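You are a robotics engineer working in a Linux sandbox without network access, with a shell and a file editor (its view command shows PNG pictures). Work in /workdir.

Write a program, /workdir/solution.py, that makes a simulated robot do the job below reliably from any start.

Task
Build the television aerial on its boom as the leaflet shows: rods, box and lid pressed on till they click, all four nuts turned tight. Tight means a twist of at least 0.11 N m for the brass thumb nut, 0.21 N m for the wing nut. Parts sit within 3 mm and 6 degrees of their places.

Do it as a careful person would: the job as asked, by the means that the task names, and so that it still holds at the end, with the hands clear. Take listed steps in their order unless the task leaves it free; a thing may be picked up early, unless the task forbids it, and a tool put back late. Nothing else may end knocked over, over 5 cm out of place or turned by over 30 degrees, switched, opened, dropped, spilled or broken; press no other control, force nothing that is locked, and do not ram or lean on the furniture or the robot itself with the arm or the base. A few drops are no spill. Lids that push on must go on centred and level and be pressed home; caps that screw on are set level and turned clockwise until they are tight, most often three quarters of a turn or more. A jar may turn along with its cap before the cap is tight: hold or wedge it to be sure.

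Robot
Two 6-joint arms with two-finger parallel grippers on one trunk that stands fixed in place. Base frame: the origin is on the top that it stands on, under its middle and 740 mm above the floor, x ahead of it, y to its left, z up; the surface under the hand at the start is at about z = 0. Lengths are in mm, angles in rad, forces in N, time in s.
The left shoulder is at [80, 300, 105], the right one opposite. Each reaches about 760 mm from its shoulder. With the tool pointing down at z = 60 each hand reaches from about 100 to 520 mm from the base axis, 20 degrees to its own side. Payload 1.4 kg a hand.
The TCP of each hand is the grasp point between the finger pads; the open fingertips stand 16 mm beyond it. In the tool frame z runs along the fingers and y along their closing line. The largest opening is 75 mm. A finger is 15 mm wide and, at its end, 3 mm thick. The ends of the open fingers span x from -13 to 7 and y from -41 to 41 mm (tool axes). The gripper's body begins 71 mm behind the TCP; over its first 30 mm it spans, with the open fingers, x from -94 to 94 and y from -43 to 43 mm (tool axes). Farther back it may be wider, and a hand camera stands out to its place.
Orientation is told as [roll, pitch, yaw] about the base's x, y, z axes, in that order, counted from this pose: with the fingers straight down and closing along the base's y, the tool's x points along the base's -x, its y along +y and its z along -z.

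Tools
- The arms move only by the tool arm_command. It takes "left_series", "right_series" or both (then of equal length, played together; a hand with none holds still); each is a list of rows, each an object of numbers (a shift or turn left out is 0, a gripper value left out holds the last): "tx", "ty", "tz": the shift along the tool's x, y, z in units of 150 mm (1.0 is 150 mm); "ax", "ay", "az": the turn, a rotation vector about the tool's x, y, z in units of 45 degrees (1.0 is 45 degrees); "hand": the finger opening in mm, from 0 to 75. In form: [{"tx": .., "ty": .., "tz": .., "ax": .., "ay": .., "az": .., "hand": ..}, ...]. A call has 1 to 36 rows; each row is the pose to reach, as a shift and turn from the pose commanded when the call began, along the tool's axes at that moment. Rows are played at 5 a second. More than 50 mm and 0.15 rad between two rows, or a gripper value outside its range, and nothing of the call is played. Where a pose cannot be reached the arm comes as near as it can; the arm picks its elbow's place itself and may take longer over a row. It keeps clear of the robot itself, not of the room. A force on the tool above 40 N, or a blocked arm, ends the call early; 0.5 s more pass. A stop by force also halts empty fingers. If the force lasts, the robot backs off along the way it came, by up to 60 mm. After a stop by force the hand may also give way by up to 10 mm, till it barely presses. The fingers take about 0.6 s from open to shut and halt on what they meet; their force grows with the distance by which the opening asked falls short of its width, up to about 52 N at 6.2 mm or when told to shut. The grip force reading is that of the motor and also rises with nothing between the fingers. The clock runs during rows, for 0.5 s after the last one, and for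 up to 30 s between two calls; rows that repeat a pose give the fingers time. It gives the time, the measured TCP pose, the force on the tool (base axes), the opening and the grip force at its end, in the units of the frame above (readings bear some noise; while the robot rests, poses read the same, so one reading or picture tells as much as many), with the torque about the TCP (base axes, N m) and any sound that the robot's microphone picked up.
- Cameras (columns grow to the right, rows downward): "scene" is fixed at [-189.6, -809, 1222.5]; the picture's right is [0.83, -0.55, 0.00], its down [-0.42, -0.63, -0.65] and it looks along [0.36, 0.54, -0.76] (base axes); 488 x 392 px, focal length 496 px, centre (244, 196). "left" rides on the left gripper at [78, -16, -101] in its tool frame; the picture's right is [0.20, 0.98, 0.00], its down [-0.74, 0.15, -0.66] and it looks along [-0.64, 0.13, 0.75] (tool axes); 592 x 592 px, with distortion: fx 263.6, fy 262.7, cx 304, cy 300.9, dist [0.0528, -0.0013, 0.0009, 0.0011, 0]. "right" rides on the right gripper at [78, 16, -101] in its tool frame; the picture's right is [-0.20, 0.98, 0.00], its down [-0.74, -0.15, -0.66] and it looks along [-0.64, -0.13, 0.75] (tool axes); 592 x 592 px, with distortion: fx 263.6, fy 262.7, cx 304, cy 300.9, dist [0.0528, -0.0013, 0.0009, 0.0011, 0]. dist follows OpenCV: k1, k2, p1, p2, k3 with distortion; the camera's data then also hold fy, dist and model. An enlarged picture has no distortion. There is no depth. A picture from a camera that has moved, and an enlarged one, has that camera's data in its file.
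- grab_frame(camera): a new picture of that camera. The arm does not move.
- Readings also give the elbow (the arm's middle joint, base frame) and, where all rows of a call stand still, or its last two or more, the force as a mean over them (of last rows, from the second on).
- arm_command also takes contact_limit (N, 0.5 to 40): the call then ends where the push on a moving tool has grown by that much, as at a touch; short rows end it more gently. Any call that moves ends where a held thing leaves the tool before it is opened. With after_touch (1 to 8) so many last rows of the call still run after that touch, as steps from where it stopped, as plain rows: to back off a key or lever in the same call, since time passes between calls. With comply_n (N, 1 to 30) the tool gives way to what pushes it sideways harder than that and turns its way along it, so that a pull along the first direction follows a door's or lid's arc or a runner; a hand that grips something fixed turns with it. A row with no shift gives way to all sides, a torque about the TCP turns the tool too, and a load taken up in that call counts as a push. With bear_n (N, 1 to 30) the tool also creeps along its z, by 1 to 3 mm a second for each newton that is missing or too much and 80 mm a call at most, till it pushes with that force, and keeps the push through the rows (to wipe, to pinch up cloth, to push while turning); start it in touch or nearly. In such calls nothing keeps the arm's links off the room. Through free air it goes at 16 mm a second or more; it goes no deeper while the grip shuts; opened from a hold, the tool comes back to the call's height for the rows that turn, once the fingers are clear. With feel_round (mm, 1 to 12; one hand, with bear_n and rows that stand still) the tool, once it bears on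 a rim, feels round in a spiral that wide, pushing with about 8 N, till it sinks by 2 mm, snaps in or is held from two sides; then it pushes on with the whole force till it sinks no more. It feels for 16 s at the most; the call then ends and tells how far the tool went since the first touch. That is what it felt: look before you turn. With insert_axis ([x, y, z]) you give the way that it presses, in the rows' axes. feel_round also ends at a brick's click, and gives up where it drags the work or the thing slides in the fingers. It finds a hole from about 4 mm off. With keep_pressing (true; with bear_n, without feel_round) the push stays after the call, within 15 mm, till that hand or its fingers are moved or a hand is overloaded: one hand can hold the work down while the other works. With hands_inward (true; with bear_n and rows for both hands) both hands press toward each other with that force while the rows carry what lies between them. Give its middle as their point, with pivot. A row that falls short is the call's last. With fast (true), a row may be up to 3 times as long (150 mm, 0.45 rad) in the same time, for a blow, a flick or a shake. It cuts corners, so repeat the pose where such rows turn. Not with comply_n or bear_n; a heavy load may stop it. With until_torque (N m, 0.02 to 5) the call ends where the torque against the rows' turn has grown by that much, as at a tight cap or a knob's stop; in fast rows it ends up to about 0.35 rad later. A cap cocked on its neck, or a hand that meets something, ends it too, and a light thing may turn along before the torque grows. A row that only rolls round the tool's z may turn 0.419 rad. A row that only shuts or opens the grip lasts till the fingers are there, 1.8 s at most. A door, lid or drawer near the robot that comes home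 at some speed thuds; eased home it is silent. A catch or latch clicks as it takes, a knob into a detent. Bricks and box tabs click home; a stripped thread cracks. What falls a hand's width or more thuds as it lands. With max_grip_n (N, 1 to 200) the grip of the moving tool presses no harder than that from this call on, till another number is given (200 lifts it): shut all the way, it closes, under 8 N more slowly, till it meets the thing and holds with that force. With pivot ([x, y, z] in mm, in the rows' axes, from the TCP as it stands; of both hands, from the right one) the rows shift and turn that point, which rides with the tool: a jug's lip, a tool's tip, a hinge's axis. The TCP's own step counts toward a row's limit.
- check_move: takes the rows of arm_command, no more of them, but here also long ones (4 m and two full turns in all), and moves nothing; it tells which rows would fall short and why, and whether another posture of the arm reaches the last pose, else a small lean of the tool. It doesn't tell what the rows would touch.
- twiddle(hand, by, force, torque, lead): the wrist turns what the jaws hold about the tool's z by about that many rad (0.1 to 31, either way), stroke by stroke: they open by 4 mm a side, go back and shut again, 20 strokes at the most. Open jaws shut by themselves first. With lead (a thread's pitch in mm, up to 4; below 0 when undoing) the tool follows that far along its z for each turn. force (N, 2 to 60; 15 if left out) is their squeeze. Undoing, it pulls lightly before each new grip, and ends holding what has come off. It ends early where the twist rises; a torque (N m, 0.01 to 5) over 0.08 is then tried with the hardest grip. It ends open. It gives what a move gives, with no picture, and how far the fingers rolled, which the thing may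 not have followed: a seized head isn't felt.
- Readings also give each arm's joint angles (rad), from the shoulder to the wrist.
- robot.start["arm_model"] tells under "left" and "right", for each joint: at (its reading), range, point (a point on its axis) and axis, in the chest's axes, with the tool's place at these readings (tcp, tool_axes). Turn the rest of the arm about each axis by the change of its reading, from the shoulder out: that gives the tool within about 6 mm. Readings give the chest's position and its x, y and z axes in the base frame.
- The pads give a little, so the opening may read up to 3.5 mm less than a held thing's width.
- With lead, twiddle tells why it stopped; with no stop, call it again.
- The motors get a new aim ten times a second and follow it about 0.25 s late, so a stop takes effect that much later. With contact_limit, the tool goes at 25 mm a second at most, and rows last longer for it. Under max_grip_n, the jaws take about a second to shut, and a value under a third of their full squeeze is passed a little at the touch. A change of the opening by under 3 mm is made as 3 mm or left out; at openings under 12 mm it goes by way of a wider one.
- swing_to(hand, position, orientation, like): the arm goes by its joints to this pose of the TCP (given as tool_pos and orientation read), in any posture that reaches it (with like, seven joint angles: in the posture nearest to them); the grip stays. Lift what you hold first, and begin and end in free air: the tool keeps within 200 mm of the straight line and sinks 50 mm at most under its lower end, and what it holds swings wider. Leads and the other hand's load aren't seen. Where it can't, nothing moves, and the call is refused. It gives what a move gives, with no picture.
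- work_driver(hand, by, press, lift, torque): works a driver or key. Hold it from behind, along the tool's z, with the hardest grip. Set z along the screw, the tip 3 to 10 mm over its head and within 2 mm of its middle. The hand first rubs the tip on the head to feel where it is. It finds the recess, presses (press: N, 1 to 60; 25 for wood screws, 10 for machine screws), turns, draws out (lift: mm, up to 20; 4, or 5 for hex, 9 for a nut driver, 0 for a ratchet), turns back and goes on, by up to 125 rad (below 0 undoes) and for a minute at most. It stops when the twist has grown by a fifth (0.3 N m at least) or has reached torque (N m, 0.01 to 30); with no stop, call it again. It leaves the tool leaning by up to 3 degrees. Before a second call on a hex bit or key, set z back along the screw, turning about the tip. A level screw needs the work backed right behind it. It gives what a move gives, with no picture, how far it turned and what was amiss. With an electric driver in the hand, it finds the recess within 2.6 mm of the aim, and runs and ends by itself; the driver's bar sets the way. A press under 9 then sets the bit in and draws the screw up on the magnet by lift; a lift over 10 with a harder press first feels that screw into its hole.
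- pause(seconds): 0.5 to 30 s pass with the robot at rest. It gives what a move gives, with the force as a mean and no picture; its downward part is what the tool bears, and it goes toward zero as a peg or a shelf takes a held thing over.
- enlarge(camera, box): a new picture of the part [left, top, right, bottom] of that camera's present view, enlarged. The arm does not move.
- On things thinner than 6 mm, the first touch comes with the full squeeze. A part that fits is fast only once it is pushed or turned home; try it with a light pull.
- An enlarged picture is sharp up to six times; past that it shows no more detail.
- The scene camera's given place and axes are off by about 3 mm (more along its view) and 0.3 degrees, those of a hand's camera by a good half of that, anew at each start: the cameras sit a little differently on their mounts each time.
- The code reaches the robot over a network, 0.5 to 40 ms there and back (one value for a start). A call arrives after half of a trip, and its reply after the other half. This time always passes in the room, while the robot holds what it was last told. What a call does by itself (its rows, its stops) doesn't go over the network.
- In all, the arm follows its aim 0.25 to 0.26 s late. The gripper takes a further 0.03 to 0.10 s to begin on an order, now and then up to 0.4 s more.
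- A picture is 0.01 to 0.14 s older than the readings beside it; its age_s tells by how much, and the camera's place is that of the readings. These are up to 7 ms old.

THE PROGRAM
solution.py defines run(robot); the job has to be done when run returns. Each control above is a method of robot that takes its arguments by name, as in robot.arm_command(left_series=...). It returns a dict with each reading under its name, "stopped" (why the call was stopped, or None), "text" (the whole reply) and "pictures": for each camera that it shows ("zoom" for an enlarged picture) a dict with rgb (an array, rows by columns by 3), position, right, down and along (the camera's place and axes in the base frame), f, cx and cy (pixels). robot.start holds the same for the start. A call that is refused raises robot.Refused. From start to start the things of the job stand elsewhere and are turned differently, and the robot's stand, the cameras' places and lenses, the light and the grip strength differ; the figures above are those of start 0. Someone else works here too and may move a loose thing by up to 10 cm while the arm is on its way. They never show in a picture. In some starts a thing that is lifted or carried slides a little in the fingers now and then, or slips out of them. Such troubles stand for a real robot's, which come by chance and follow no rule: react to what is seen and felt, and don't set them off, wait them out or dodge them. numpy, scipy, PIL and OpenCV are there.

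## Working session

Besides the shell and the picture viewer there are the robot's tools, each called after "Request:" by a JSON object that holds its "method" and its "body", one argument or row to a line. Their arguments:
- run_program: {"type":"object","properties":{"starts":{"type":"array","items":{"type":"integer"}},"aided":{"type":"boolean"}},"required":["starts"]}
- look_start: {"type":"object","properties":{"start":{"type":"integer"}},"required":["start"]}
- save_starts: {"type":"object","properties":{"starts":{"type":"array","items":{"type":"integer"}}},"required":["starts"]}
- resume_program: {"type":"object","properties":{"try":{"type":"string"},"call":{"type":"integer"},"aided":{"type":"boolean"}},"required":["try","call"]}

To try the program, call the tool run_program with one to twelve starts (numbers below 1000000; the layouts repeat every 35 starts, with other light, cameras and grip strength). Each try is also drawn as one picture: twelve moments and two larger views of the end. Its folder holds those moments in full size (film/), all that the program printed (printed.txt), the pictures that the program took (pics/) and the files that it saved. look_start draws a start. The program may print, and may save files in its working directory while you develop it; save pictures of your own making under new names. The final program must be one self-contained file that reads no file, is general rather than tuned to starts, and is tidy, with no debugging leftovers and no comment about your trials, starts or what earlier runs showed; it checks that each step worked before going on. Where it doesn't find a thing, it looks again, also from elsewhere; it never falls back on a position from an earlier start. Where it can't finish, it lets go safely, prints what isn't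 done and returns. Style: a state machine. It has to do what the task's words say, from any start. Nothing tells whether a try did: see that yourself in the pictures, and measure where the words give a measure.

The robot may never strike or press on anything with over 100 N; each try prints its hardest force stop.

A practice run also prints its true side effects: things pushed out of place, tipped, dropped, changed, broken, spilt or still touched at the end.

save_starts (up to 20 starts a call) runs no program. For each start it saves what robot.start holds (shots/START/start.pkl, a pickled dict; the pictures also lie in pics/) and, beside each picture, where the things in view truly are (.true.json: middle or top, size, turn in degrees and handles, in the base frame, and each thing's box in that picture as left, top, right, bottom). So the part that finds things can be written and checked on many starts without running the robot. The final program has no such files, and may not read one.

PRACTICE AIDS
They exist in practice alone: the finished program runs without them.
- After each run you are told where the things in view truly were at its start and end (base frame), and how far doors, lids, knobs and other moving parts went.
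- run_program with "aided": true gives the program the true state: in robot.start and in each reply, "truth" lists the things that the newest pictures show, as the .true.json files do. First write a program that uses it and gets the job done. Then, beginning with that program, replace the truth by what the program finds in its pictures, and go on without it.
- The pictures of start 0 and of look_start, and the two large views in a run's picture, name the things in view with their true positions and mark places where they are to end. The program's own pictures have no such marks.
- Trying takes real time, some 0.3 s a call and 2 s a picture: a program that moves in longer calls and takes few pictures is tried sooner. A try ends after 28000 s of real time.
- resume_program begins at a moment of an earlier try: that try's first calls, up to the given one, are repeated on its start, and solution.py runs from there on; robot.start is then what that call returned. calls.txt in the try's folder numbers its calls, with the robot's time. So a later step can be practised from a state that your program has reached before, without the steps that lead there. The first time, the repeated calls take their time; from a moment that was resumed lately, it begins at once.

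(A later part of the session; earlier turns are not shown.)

View /workdir/v/a.jpg

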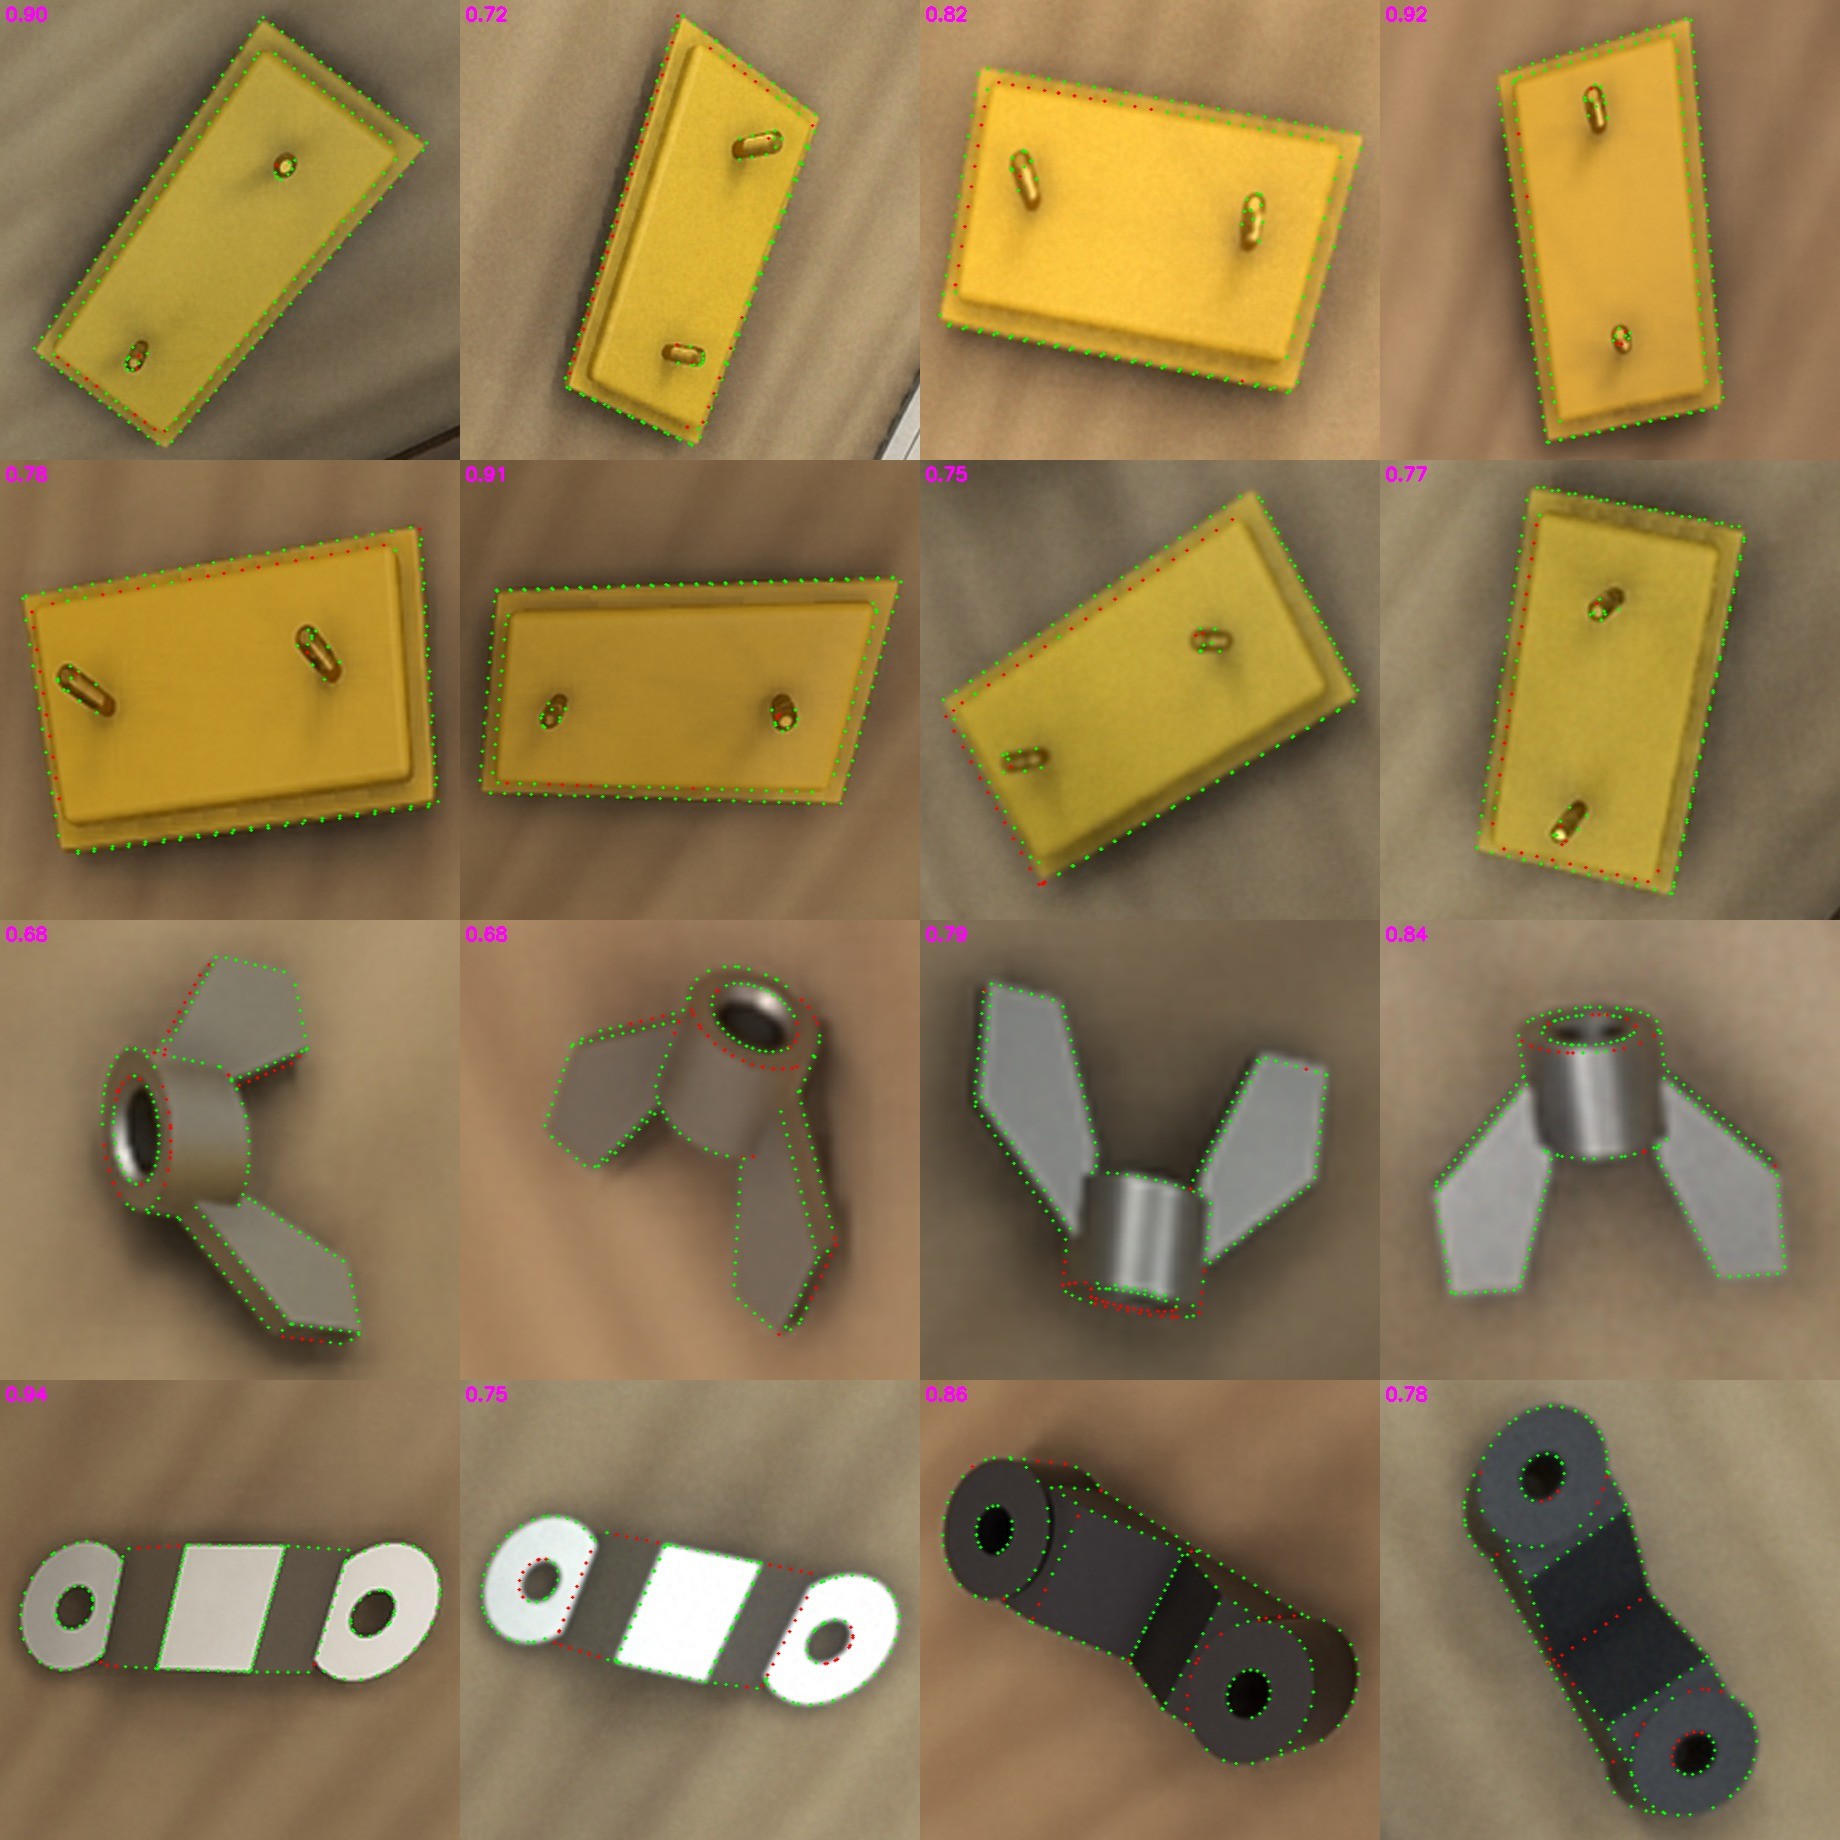

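```bash
cd /workdir; ls; wc -l src/*.py; cat src/a_geom.py src/b_shapes.py
```

```text
dev
pics
runs
shots
solution.py
src
start0
summary.py
v
  209 src/a_geom.py
  146 src/b_shapes.py
  269 src/c_vision.py
  245 src/d_arm.py
  128 src/e_room.py
  139 src/f_calib.py
  167 src/g_parts.py
  205 src/h_cell.py
 1508 total
import functools
import itertools
import math
from dataclasses import dataclass, field

import cv2
import numpy as np
from scipy.spatial import ConvexHull
from scipy.spatial.transform import Rotation

# ---------------------------------------------------------------------------
# Rigid motions (4 x 4 matrices, mm and rad)
# ---------------------------------------------------------------------------

X, Y, Z = np.eye(3)
DEG = math.pi / 180
DOWN = np.diag([-1.0, 1.0, -1.0])          # tool axes at orientation [0, 0, 0]


def norm(v):
    return math.sqrt(float(np.dot(v, v)))


def unit(v):
    return np.asarray(v, float) / max(norm(v), 1e-12)


def cross(a, b):
    return np.array([a[1] * b[2] - a[2] * b[1], a[2] * b[0] - a[0] * b[2], a[0] * b[1] - a[1] * b[0]])


def rot(v):
    """Rotation matrix of a rotation vector."""
    return cv2.Rodrigues(np.array(v, float))[0]


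def rotvec(R):
    return Rotation.from_matrix(R).as_rotvec()


def pose(p=(0, 0, 0), R=None):
    T = np.eye(4)
    T[:3, 3] = p
    if R is not None:
        T[:3, :3] = R
    return T


def shift(x, y, z):
    return pose((x, y, z))


def turn(axis, angle):
    return pose(R=rot(np.asarray(axis, float) * angle))


def inv(T):
    return pose(-T[:3, :3].T @ T[:3, 3], T[:3, :3].T)


def carry(T, P):
    return np.asarray(P, float) @ T[:3, :3].T + T[:3, 3]


def nudge(T, d):
    """T shifted by d[:3] and turned by d[3:] about its own origin, along the outer axes."""
    return pose(T[:3, 3] + d[:3], rot(d[3:]) @ T[:3, :3])


def gap(A, B):
    """The nudge that takes A to B."""
    return np.r_[B[:3, 3] - A[:3, 3], rotvec(B[:3, :3] @ A[:3, :3].T)]


def lever(arm):
    """Turns a nudge about one point into the same nudge about the point that lies arm beyond it."""
    M = np.eye(6)
    M[:3, 3:] = np.cross(np.eye(3), arm).T
    return M


def apart(A, B):
    """Distance and angle between two poses."""
    d = gap(A, B)
    return norm(d[:3]), norm(d[3:])


def angle_between(a, b):
    return math.atan2(norm(cross(a, b)), float(np.dot(a, b)))


def wrap(a):
    return (a + math.pi) % (2 * math.pi) - math.pi


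# ---------------------------------------------------------------------------
# Shapes: unions of convex pieces, with the edges that a camera can see
# ---------------------------------------------------------------------------

class Piece:
    """A convex solid.  An edge is a row of: two ends, two face normals, a crease flag."""

    def __init__(self, points, tone, along=None, creases=True):
        points = np.asarray(points, float)
        hull = ConvexHull(points)
        eq = hull.equations
        rows = []
        for i, (tri, beside) in enumerate(zip(hull.simplices, hull.neighbors)):
            for k, j in enumerate(beside):
                bend = eq[i, :3] @ eq[j, :3]
                a, b = points[np.delete(tri, k)]
                if j > i and bend < 0.99999 and (along is None or abs(unit(b - a) @ along) > 0.9):
                    rows.append(np.r_[a, b, eq[i, :3], eq[j, :3], creases and bend < 0.9])
        self.edges, self.tone, self.weight = np.array(rows), tone, 1.0
        self.points, self.triangles = points[hull.vertices], points[hull.simplices]
        self.planes, self.volume = np.unique(eq.round(5), axis=0), hull.volume
        self.centre = (points.min(0) + points.max(0)) / 2
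        self.radius = np.linalg.norm(points - self.centre, axis=1).max()


class Rim:
    """The edge round an opening in a flat face."""

    def __init__(self, corners, normal, weight=1.0):
        n = np.tile(unit(normal), (len(corners), 1))
        self.edges = np.c_[corners, np.roll(corners, 1, 0), n, n, np.ones(len(corners))]
        self.tone, self.weight, self.points = "hole", weight, None


def hole(centre, normal, radius, weight=1.5):
    return Rim(circle(centre, normal, radius, 16), normal, weight)


def circle(centre, normal, radius, n=20):
    normal = unit(normal)
    u = unit(cross(normal, X if abs(normal[0]) < 0.8 else Y))
    a = np.arange(n)[:, None] * 2 * math.pi / n
    return centre + radius * (1 + 3.3 / n ** 2) * (np.cos(a) * u + np.sin(a) * cross(normal, u))


def box(xs, ys, zs, tone, rounding=0.0):
    corners = np.array(list(itertools.product(sorted(xs), sorted(ys), sorted(zs))), float)
    if not rounding:
        return Piece(corners, tone)
    out = np.sign(corners - corners.mean(0))
    ways = [unit(w) for w in itertools.product((0, 1), repeat=3) if any(w)]
    return Piece([c + rounding * s * (1.03 * w - 1) for c, s in zip(corners, out) for w in ways],
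                 tone, creases=False)


def tube(a, b, radius, tone, ends=True, end_radius=None):
    a, b = np.array(a, float), np.array(b, float)
    points = np.r_[circle(a, b - a, radius), circle(b, b - a, end_radius or radius)]
    return Piece(points, tone, None if ends else unit(b - a))


def prism(outline, axis, span, tone):
    """A flat outline, given in the other two axes, drawn out along one axis."""
    return Piece([np.insert(np.array(p, float), axis, s) for p in outline for s in span], tone)


def weighted(weight, item):
    """The item, with its edges counting this much in a fit."""
    item.weight = weight
    return item


class Shape:
    def __init__(self, *items):
        self.pieces = [p for p in items if p.points is not None]
        self.edges = np.vstack([np.c_[p.edges, np.full(len(p.edges), p.weight)] for p in items])
        self.tones = np.concatenate([[p.tone] * len(p.edges) for p in items])
        self.points = np.vstack([p.points for p in self.pieces])
        self.centres = np.array([p.centre for p in self.pieces])
        self.radii = np.array([p.radius for p in self.pieces])
        self.radius = np.linalg.norm(self.points, axis=1).max()

    def hides(self, P, eye, margin=-0.06):
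        """Which of the points P lie behind or inside the shape, seen from the eye."""
        hidden = np.zeros(len(P), bool)
        ray = eye - P
        length = np.einsum("ij,ij->i", ray, ray)
        for piece in self.pieces:
            to = piece.centre - P
            t = np.clip(np.einsum("ij,ij->i", to, ray) / length, 0, 1)
            off = to - t[:, None] * ray
            near = np.flatnonzero(~hidden & (np.einsum("ij,ij->i", off, off) < (piece.radius + 1 + margin) ** 2))
            if len(near):
                height = P[near] @ piece.planes[:, :3].T + piece.planes[:, 3] - margin
                rate = ray[near] @ piece.planes[:, :3].T
                t = -height / np.where(np.abs(rate) < 1e-9, 1e-9, rate)
                enter = np.where(rate <= -1e-9, t, 0).max(1)
                hidden[near] = np.maximum(enter, 0) < np.where(rate > -1e-9, t, 1).min(1)
        return hidden

    def skin(self, spacing):
        """Points spread over the surface, about this far apart."""
        points = [self.points]
        for a, b, c in np.vstack([p.triangles for p in self.pieces]):
            n = 1 + int(1.5 * max(norm(b - a), norm(c - a), norm(c - b)) / spacing)
            points.append([a + (i * (b - a) + j * (c - a)) / n for i in range(n + 1) for j in range(n + 1 - i)])
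        points = np.vstack(points)
        return points[np.unique(np.floor(points / spacing), axis=0, return_index=True)[1]]

    def distance(self, P):
        """A lower bound of each point's distance from the shape (below 0 inside)."""
        return np.min([(P @ p.planes[:, :3].T + p.planes[:, 3]).max(1) for p in self.pieces], axis=0)


# ---------------------------------------------------------------------------
# The gripper, in the tool's frame
# ---------------------------------------------------------------------------

TIP = 15.0                                   # the fingertips, along the tool's z
CAMERA = {"left": pose((77.8, -16.1, -101.4), rot(np.array([-34.36, -27.96, 74.72]) * DEG)),
          "right": pose((77.8, 16.1, -101.4), rot(np.array([-29.5, -36.25, 96.8]) * DEG))}


def finger_pieces(opening):
    pieces = []
    for s in (1, -1):
        def section(z, xs, ys):
            return [(x, s * (opening / 2 + y), z) for x in xs for y in ys]

        pieces += [Piece(section(14.8, (5.5, -5.1), (0, 2.7)) + section(7.3, (6.1,), (0, 4))
                         + section(1.2, (-17.3,), (0,)) + section(-12.1, (5.9, -29.3), (0.8, 7.3)),
                         "black", creases=False),
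                   Piece(section(-11.1, (5.9, -28.6), (0.8, 6.9)) + section(-51.2, (5.7, -64.8), (3.2, 23.9)),
                         "black", creases=False)]
    return pieces


@functools.lru_cache(200)
def fingers(opening):
    """The two fingers, with only the edges that stand out against what lies behind them."""
    shape = Shape(*finger_pieces(opening))
    za, zb = shape.edges[:, 2], shape.edges[:, 5]
    keep = (np.abs(za - zb) > 0.01) | (za > 0)
    shape.edges, shape.tones = shape.edges[keep], shape.tones[keep]
    return shape


@functools.lru_cache(200)
def gripper(opening):
    """All of the hand that its camera can see."""
    half = opening / 2 + 26
    return Shape(*finger_pieces(opening), box((-95, 8), (-half, half), (-74, -63), "black"),
                 box((-90, 8), (-46, 46), (-92, -72), "black"), tube((-44, 0, -90), (-44, 0, -200), 31, "black"),
                 *[box((-68, 7), (s * (opening / 2 + 3), s * half), (-64, -50), "black") for s in (1, -1)])


@functools.lru_cache(200)
def hand_points(opening):
    """Points on the fingers, and on the rest of the hand with its camera and wrist."""
    rest = Shape(*gripper(opening).pieces[4:], tube((-44, 0, -125), (78, 0, -104), 8, "black"),
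                 box((63, 93), (-31, 31), (-116, -86), "black"), box((-120, -10), (-35, 35), (-200, -135), "black"))
    return fingers(opening).skin(4), rest.skin(14)


# ---------------------------------------------------------------------------
# The boom and the parts.  The boom's frame lies on the table under its middle, with y toward the
# clamp studs; each part's frame has the same axes once the part is in its place.
# ---------------------------------------------------------------------------

BOOM_TOP, STUD_TOP = 31.0, 75.0
STUDS = (261.5, 209.5)
REFLECTOR_HOLE, BOX_HOLE = 169.8, 91.0
ROD_HOLES = tuple(39.2 - 42.85 * k for k in range(8))
TERMINALS = (22.0, -22.0)
GLEAM = 1.5                                  # radius of the part of a bright tube that stands out against the wood


def boom_items(slender=0.5):
    """The boom in its cradle; the long edges, which tell nothing along the boom, count for less."""
    items = [weighted(slender, box((-7.5, 7.5), (-277.5, 277.5), (16, BOOM_TOP), "metal")),
             weighted(0.6 * slender, box((-23.6, 23.6), (-288, 288), (0, 7.4), "wood"))]
    for s in (1, -1):
        items.append(box((-14.6, 14.6), (s * 277.5, s * 287.3), (6, 25.5), "wood"))
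        items += [box((s * 7.8, s * 19.8), (y - 6, y + 6), (6, 27.8), "wood") for y in (235.6, -25.1, -239.2)]
    for y in STUDS:
        items += [tube((0, y, 30), (0, y, 74), 2.7, "metal", ends=False),
                  tube((0, y, 74), (0, y, STUD_TOP), 2.7, "metal", end_radius=1.7)]
    return items + [hole((0, y, BOOM_TOP), Z, 2.2, 4) for y in (REFLECTOR_HOLE, BOX_HOLE, *ROD_HOLES)]


def rod_shape(half, tone):
    items = [box((-12, 12), (-8, 8), (0, 16), tone, 1.9), tube((0, 0, 1), (0, 0, -4.9), 2.4, tone, ends=False),
             tube((0, 0, -4.9), (0, 0, -5.9), 2.4, tone, end_radius=1.4)]
    for s in (1, -1):
        items += [prism([(s * 7.8, 0), (s * 12, 0), (s * 12, -11), (s * 9.3, -11), (s * 7.8, -8)], 1, (-8, 8), tone),
                  weighted(0.3, tube((s * 11, 0, 5), (s * (half - 2.8), 0, 5), GLEAM, "metal", ends=False)),
                  weighted(1.5, tube((s * (half - 2.8), 0, 5), (s * (half + 2.8), 0, 5), 3.05, tone))]
    return Shape(*items)


def block_shape():
    items = []
    for s in (1, -1):
        items += [tube((0, s * 26, 0), (0, s * 26, 22), 10, "black"), hole((0, s * 26, 22), Z, 3.4),
                  prism([(0, 0), (s * 21, 0), (s * 21, 20), (s * 14, 20), (0, 7)], 0, (-9, 9), "black")]
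    return Shape(*items)


def strap_shape():
    items = [prism([(-8, 16), (8, 16), (6.5, 12), (-6.5, 12)], 0, (-9, 9), "steel")]
    for s in (1, -1):
        items += [tube((0, s * 26, 0), (0, s * 26, 4), 10, "steel"), hole((0, s * 26, 4), Z, 3.4),
                  prism([(s * 8, 16), (s * 6.5, 12), (s * 17, 0.3), (s * 19, 4)], 0, (-9, 9), "steel")]
    return Shape(*items)


def wing_nut_shape():
    wings = [prism([(s * 4.5, 2.5), (s * 15, 13), (s * 15, 22), (s * 9, 22), (s * 4.7, 11)], 1, (-1.5, 1.5), "steel")
             for s in (1, -1)]
    return Shape(tube((0, 0, 0), (0, 0, 9), 6, "steel"), hole((0, 0, 0), -Z, 4), hole((0, 0, 9), Z, 3), *wings)


def thumb_nut_shape():
    return Shape(tube((0, 0, 0), (0, 0, 17), 7, "brass"), hole((0, 0, 17), Z, 2.05), hole((0, 0, 0), -Z, 3))


def base_shape():
    items = [box((-38.5, 38.5), (-21.5, 21.5), (0, 2), "yellow"), box((-35, 35), (-17.8, 17.8), (0, 8.3), "yellow", 1.5)]
    for x in TERMINALS:
        items += [tube((x, 0, 8), (x, 0, 25), 1.9, "brass", ends=False),
                  tube((x, 0, 25), (x, 0, 26), 1.9, "brass", end_radius=1.1),
                  box((math.copysign(7.8, x), math.copysign(11.8, x)), (-15, 15), (-12, 0), "yellow")]
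    return Shape(*items)


def dipole_shape():
    items = [box((-11.8, 11.8), (-6.9, 6.9), (0, 28), "black", 1.8)]
    for s in (1, -1):
        bend = [(s * (82.5 + 17.7 * math.sin(a)), 17.7 * (math.cos(a) - 1), 11.5) for a in np.linspace(0, math.pi, 8)]
        path = [(s * 11, 0, 11.5), *bend, (s * 28, -35.4, 11.5)]
        items += [weighted(0.3, tube(a, b, GLEAM, "metal", ends=False)) for a, b in zip(path, path[1:])]
        items += [tube((s * 22, -35.4, 8.6), (s * 22, -35.4, 13.4), 6.8, "metal"), hole((s * 22, -35.4, 13.4), Z, 2.1)]
    return Shape(*items)


def board_shape():
    return Shape(box((-29, 29), (-11, 11), (0, 1.6), "green"), box((-6, 6), (-7.2, 7.2), (0.6, 13), "black", 2.8),
                 *[hole((x, 0, 1.6), Z, 2.5) for x in TERMINALS])


def lid_shape():
    mouth = np.array([(x, y, 0) for x, y in ((-36, -19), (36, -19), (36, 19), (-36, 19))])
    return Shape(box((-38.5, 38.5), (-21.5, 21.5), (0, 35), "yellow"), Rim(mouth, -Z))


BOOM = Shape(*boom_items())
STEP = Shape(box((-15, 65), (315, 377), (0, 6), "wood"), box((-15, 65), (315, 338), (5, 14), "wood"))
LEAFLET = Shape(prism([(0, 0), (3, 0), (145, 265), (142, 265)], 1, (-212, 212), "white"))
```

```bash
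cd /workdir; cat src/c_vision.py
```

```text
# ---------------------------------------------------------------------------
# Pictures, and fitting a shape's edges to them
# ---------------------------------------------------------------------------

class View:
    """One picture, with its lens and the pose of its camera in the base frame."""

    def __init__(self, picture):
        self.rgb = np.asarray(picture["rgb"], np.uint8)
        self.size = np.array(self.rgb.shape[1::-1])
        self.f = np.array([picture["f"], picture.get("fy", picture["f"])])
        self.centre = np.array([picture["cx"], picture["cy"]]) - 0.5
        self.dist = np.array(picture.get("dist", np.zeros(5)), float)
        axes = np.array([picture["right"], picture["down"], picture["along"]]).T
        self.pose = pose(picture["position"], Rotation.from_matrix(axes).as_matrix())
        smooth = np.log(cv2.GaussianBlur(self.rgb.astype(np.float32), (0, 0), 0.9) + 14)
        self.colour = cv2.transform(smooth, np.float32([[.3, .5, .2], [1, -1, 0], [.5, .5, -1]]))

    def pixels(self, C):
        """Pixels of points given in the camera's frame."""
        k1, k2, p1, p2, _ = self.dist
        depth = np.maximum(C[..., 2], 1.0)
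        x, y = C[..., 0] / depth, C[..., 1] / depth
        r2 = np.minimum(x * x + y * y, 6.0)
        k = 1 + r2 * (k1 + k2 * r2)
        return np.stack([x * k + 2 * p1 * x * y + p2 * (r2 + 2 * x * x),
                         y * k + 2 * p2 * x * y + p1 * (r2 + 2 * y * y)], -1) * self.f + self.centre

    def project(self, P):
        return self.pixels(carry(inv(self.pose), P))

    def rays(self, uv):
        """Directions in the base frame of the given pixels."""
        uv = np.asarray(uv, float)
        C = np.concatenate([(uv - self.centre) / self.f, np.ones(uv.shape[:-1] + (1,))], -1)
        for _ in range(8):
            C[..., :2] += 0.85 * (uv - self.pixels(C)) / self.f
        return C @ self.pose[:3, :3].T

    def inside(self, uv, border=0):
        return np.all((uv >= border) & (uv <= self.size - 1 - border), axis=-1)

    @functools.lru_cache(8)
    def padded_field(self, shrink):
        return np.pad(self.edge_field(shrink), ((32, 33), (32, 33), (0, 0)))

    @functools.lru_cache(2)
    def edge_field(self, shrink):
        """Cosine and sine of twice the gradient's angle, faded out where there is no clear edge."""
        small = cv2.resize(self.colour, None, fx=shrink, fy=shrink, interpolation=cv2.INTER_AREA)
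        gx, gy = cv2.Sobel(small, cv2.CV_32F, 1, 0) / 8, cv2.Sobel(small, cv2.CV_32F, 0, 1) / 8
        xx, xy, yy = (gx * gx).sum(2), (gx * gy).sum(2), (gy * gy).sum(2)
        return cv2.GaussianBlur(np.dstack([xx - yy, 2 * xy]) / (xx + yy + 0.03 ** 2)[..., None], (0, 0), 0.8)

    def sharpness(self):
        return np.linalg.norm(np.hypot(cv2.Sobel(self.colour, -1, 1, 0), cv2.Sobel(self.colour, -1, 0, 1)), axis=2) / 8

    def ground(self, uv, z):
        """Where the lines of sight of these pixels come down to a height."""
        rays = self.rays(uv)
        return self.pose[:3, 3] + rays * ((z - self.pose[2, 3]) / np.minimum(rays[..., 2:], -0.05))

    def cover(self, solids):
        """Which pixels show any of these convex solids."""
        mask = np.zeros(self.size[::-1], np.uint8)
        for points in solids:
            C = carry(inv(self.pose), points)
            if len(C) <= 8:
                C = np.linspace(C[:, None], C[None], 12).reshape(-1, 3)
            C = C[C[:, 2] > np.maximum(0.4 * np.hypot(C[:, 0], C[:, 1]), 15)]
            if len(C):
                cv2.fillConvexPoly(mask, cv2.convexHull(np.rint(self.pixels(C) * 4).astype(np.int32)), 1, shift=2)
        return mask

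    def read(self, uv, image=None):
        uv = np.ascontiguousarray(uv, np.float32)
        flat = cv2.remap(self.colour if image is None else image, uv.reshape(len(uv), -1, 2), None,
                         cv2.INTER_LINEAR, borderMode=cv2.BORDER_REPLICATE)
        return flat.reshape(uv.shape[:-1] + (-1,))


@dataclass
class Outline:
    """Points on the visible edges of a shape, with their directions, in the shape's frame."""
    points: np.ndarray
    ways: np.ndarray
    tones: np.ndarray
    inward: np.ndarray


def outline(shape, T, view, blockers=(), count=300):
    """Sample the edges that the view shows of the shape at pose T, save those behind blockers."""
    eye = carry(inv(T), view.pose[:3, 3])
    a, b, n1, n2 = (shape.edges[:, i:i + 3] for i in (0, 3, 6, 9))
    front1, front2 = (np.einsum("ij,ij->i", n, eye - a) / np.linalg.norm(eye - a, axis=1) for n in (n1, n2))
    rim = (front1 > 0) != (front2 > 0)
    shown = np.flatnonzero(rim | ((np.minimum(front1, front2) > 0.05) & (shape.edges[:, 12] > 0)))
    to_camera = inv(view.pose) @ T
    a, b = a[shown], b[shown]
    span = np.linalg.norm(np.cross(b - a, (a + b) / 2 - eye), axis=1) / np.linalg.norm((a + b) / 2 - eye, axis=1)
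    span *= shape.edges[shown, 13]
    ends = np.cumsum(span + 1e-9)
    at = (np.arange(8 * count) + 0.5) * ends[-1] / (8 * count)
    k = np.searchsorted(ends, at)
    P = b[k] + (a[k] - b[k]) * ((ends[k] - at) / (span[k] + 1e-9))[:, None]
    C = carry(to_camera, P)
    keep = np.flatnonzero((C[:, 2] > 25) & view.inside(view.pixels(C), 5))
    if len(keep):
        weight = np.cumsum(1 / C[keep, 2])
        keep = keep[np.unique(np.searchsorted(weight, (np.arange(count) + 0.5) * weight[-1] / count))]
        keep = keep[~shape.hides(P[keep], eye)]
    for other, place in blockers:
        M = inv(place) @ T
        keep = keep[~other.hides(carry(M, P[keep]), carry(M, eye), 0.5)]
    k = k[keep]
    ways = (b - a)[k] / np.linalg.norm((b - a)[k], axis=1, keepdims=True)
    return Outline(P[keep], ways, shape.tones[shown[k]], -(n1 + n2)[shown[k]] * rim[shown[k], None])


def trace(line, T, view):
    """Pixels and unit normals of an outline at pose T, and the pixels to a millimetre."""
    M = inv(view.pose) @ T
    C = carry(M, line.points)
    uv = view.pixels(C)
    way = view.pixels(C + 0.2 * line.ways @ M[:3, :3].T) - uv
    way /= np.linalg.norm(way, axis=1, keepdims=True) + 1e-12
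    return uv, np.c_[-way[:, 1], way[:, 0]], view.f[0] / C[:, 2]


def contrast(view, uv, normal, reach):
    """Offsets along each normal, and the strength of the edge at each of them."""
    offsets = np.arange(-reach - 1, reach + 2.0)
    spots = uv[:, None] + offsets[None, :, None] * normal[:, None]
    side = 1.5 * np.c_[normal[:, 1], -normal[:, 0]][:, None]
    profile = (view.read(spots - side) + view.read(spots) + view.read(spots + side)) / 3
    return offsets[1:-1], np.linalg.norm(profile[:, 2:] - profile[:, :-2], axis=2) / 2


def edge_offsets(view, uv, normal, spread):
    """Offset (px) of the likeliest edge near each point, and how clear that edge is (0 to 1)."""
    offsets, strength = contrast(view, uv, normal, int(min(3 * spread.max() + 2, 60)))
    mid = strength[:, 1:-1]
    clear = mid ** 2 / (mid ** 2 + 0.03 ** 2) * ((mid >= strength[:, :-2]) & (mid > strength[:, 2:]))
    best = np.argmax(clear * mid ** 0.4 * np.exp(-0.5 * (offsets[1:-1] / spread[:, None]) ** 2), axis=1)
    i = np.arange(len(uv))
    low, top, high = strength[i, best], strength[i, best + 1], strength[i, best + 2]
    fine = np.clip(0.5 * (high - low) / np.maximum(2 * top - low - high, 1e-6), -0.5, 0.5)
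    return offsets[best + 1] + fine, clear[i, best]


def slopes(line, T, view, normal):
    """How far each outline point moves along its normal (px) for a nudge of the pose."""
    arm = line.points @ T[:3, :3].T
    C = carry(inv(view.pose), arm + T[:3, 3])
    uv = view.pixels(C)
    g = np.stack([np.einsum("ij,ij->i", view.pixels(C + 0.1 * e) - uv, normal) for e in view.pose[:3, :3]], 1) / 0.1
    return np.c_[g, np.cross(arm, g)]


@dataclass
class Fit:
    pose: np.ndarray
    score: float            # share of the outline that lies on clear edges
    seen: int               # number of outline points
    info: np.ndarray        # information matrix of a nudge, from the pictures alone


def trust(shift_mm, turn_deg, axes=np.eye(3)):
    """Information matrix of a nudge with these standard deviations along the given axes."""
    sigma = np.r_[np.broadcast_to(shift_mm, 3), np.broadcast_to(turn_deg, 3) * DEG]
    both = np.kron(np.eye(2), axes)
    return both @ np.diag(sigma ** -2.0) @ both.T


def fit(shape, start, views, prior, blockers=(), spreads=(1.5, 1.0, 0.6, 0.35, 0.2, 0.2), expected=None, count=300):
    """Move the shape from its start pose until its edges lie on those of the views.

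    The spreads (mm) tell how far an edge is sought in each round; the prior ties the result to the
    expected pose."""
    T, expected = start, start if expected is None else expected
    result = Fit(T, 0.0, 0, np.zeros((6, 6)))
    for i, spread in enumerate(spreads):
        if i % 2 == 0:
            lines = [(view, outline(shape, T, view, blockers, count)) for view in views]
        rows = []
        for view, line in lines:
            if len(line.points) > 3:
                uv, normal, scale = trace(line, T, view)
                width = np.hypot(spread * scale, 0.7)
                offset, clear = edge_offsets(view, uv, normal, width)
                sigma = np.hypot(0.06 * scale, 0.25) * math.sqrt(count / 25)
                rows.append(np.c_[slopes(line, T, view, normal), offset, clear, width, sigma])
        if not rows:
            break
        rows = np.vstack(rows)
        J, (offset, clear, width, sigma) = rows[:, :6], rows[:, 6:].T
        d = np.zeros(6)
        for tight in (2.0, 1.3, 1.0, 0.8):
            good = clear / (1 + ((offset - J @ d) / (tight * width)) ** 2) ** 2
            info = (J.T * (good / sigma ** 2)) @ J
            d = np.linalg.solve(info + prior, J.T @ (good * offset / sigma ** 2) + prior @ gap(T, expected))
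        T = nudge(T, d)
        result = Fit(T, float(np.mean(clear * (np.abs(offset - J @ d) < 1.2 * width))), len(rows), info)
    return result


def match(line, poses, view, spread):
    """For each pose, the share of the outline that lies on edges, give or take spread (mm)."""
    M = inv(view.pose) @ np.array(poses)
    C = np.einsum("kij,nj->kni", M[:, :3, :3], line.points) + M[:, None, :3, 3]
    uv = view.pixels(C)
    way = view.pixels(C + 0.2 * np.einsum("kij,nj->kni", M[:, :3, :3], line.ways)) - uv
    way /= np.linalg.norm(way, axis=2, keepdims=True) + 1e-12
    shrink = min(1.0, 1.5 * np.median(C[..., 2]) / (spread * view.f[0]))
    across = view.read((uv + 0.5) * shrink - 0.5, view.edge_field(shrink))
    return np.mean((way[..., 1] ** 2 - way[..., 0] ** 2) * across[..., 0] - 2 * way[..., 0] * way[..., 1] * across[..., 1], 1)


def sweep(line, T, view, reach, grain):
    """Shift an outline across the view, by up to reach mm in steps of about grain mm, to where it matches best.

    Returns the score, and the pose with its pixel before and after the shift."""
    uv, normal, scales = trace(line, T, view)
    scale, inside = np.median(scales), view.inside(uv)
    shrink = min(1.0, 1.25 ** -round(math.log(grain * scale, 1.25)))
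    n = min(int(reach * scale * shrink) + 1, 30)
    windows = np.lib.stride_tricks.sliding_window_view(view.padded_field(shrink), (2 * n + 1, 2 * n + 1), (0, 1))
    u, v = np.rint((uv[inside] + 0.5) * shrink - 0.5).astype(int).T + 32 - n
    turns = np.c_[normal[:, 0] ** 2 - normal[:, 1] ** 2, 2 * normal[:, 0] * normal[:, 1]][inside].astype(np.float32)
    dy, dx = np.mgrid[-n:n + 1, -n:n + 1]
    score = np.tensordot(turns, windows[v, u], 2) / len(uv) * (1 - 0.1 * (dx ** 2 + dy ** 2) / n ** 2)
    best, middle = np.argmax(score), uv.mean(0)
    return score.flat[best], (T, middle, middle + np.array([dx.flat[best], dy.flat[best]]) / shrink)


def swung(view, T, was, now):
    """The pose, swung about the camera so that what showed at one pixel shows at another."""
    eye, (was, now) = view.pose[:3, 3], view.rays([was, now])
    return pose(eye, rot(cross(unit(was), unit(now)))) @ pose(-eye) @ T


def slide(shape, starts, view, reach, blockers=(), count=160, keep=3):
    """The poses at which the shape matches best, when shifted across the view by up to reach mm from each start."""
    lines = [(outline(shape, T, view, blockers, count), T) for T in starts]
    found = [sweep(line, T, view, reach, reach / 24) for line, T in lines if len(line.points) >= 10]
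    return [swung(view, *shifted) for _, shifted in sorted(found, key=lambda item: -item[0])[:keep]]


def seek(shape, expected, view, covariance, blockers=(), count=400):
    """Fit a shape whose pose is known within this covariance, from the likeliest of many starts."""
    line = outline(shape, expected, view, blockers, 200)
    if len(line.points) < 10:
        return Fit(expected, 0.0, 0, np.zeros((6, 6)))
    middle = carry(expected, line.points.mean(0))
    to_middle, ray = lever(middle - expected[:3, 3]), unit(middle - view.pose[:3, 3])
    there = to_middle @ covariance @ to_middle.T
    across = np.eye(3) - np.outer(ray, ray)
    reach = 1.7 * math.sqrt(np.linalg.eigvalsh(across @ there[:3, :3] @ across)[-1])
    spin, step = 1.5 * math.sqrt(ray @ there[3:, 3:] @ ray), 1.5 / line.points.std(0).max()
    turned = [pose(middle) @ turn(ray, k * step) @ pose(-middle) @ expected
              for k in range(-int(spin / step), int(spin / step) + 1)]
    starts = [expected] + slide(shape, turned, view, max(reach, 1.5), blockers)
    first = min(max(reach / 3, 1.0), 4.0)
    fits = [fit(shape, T, [view], np.linalg.inv(covariance), blockers, np.geomspace(first, 0.25, 8), expected, count)
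            for T in starts]
    return max(fits, key=lambda found: found.score)
```

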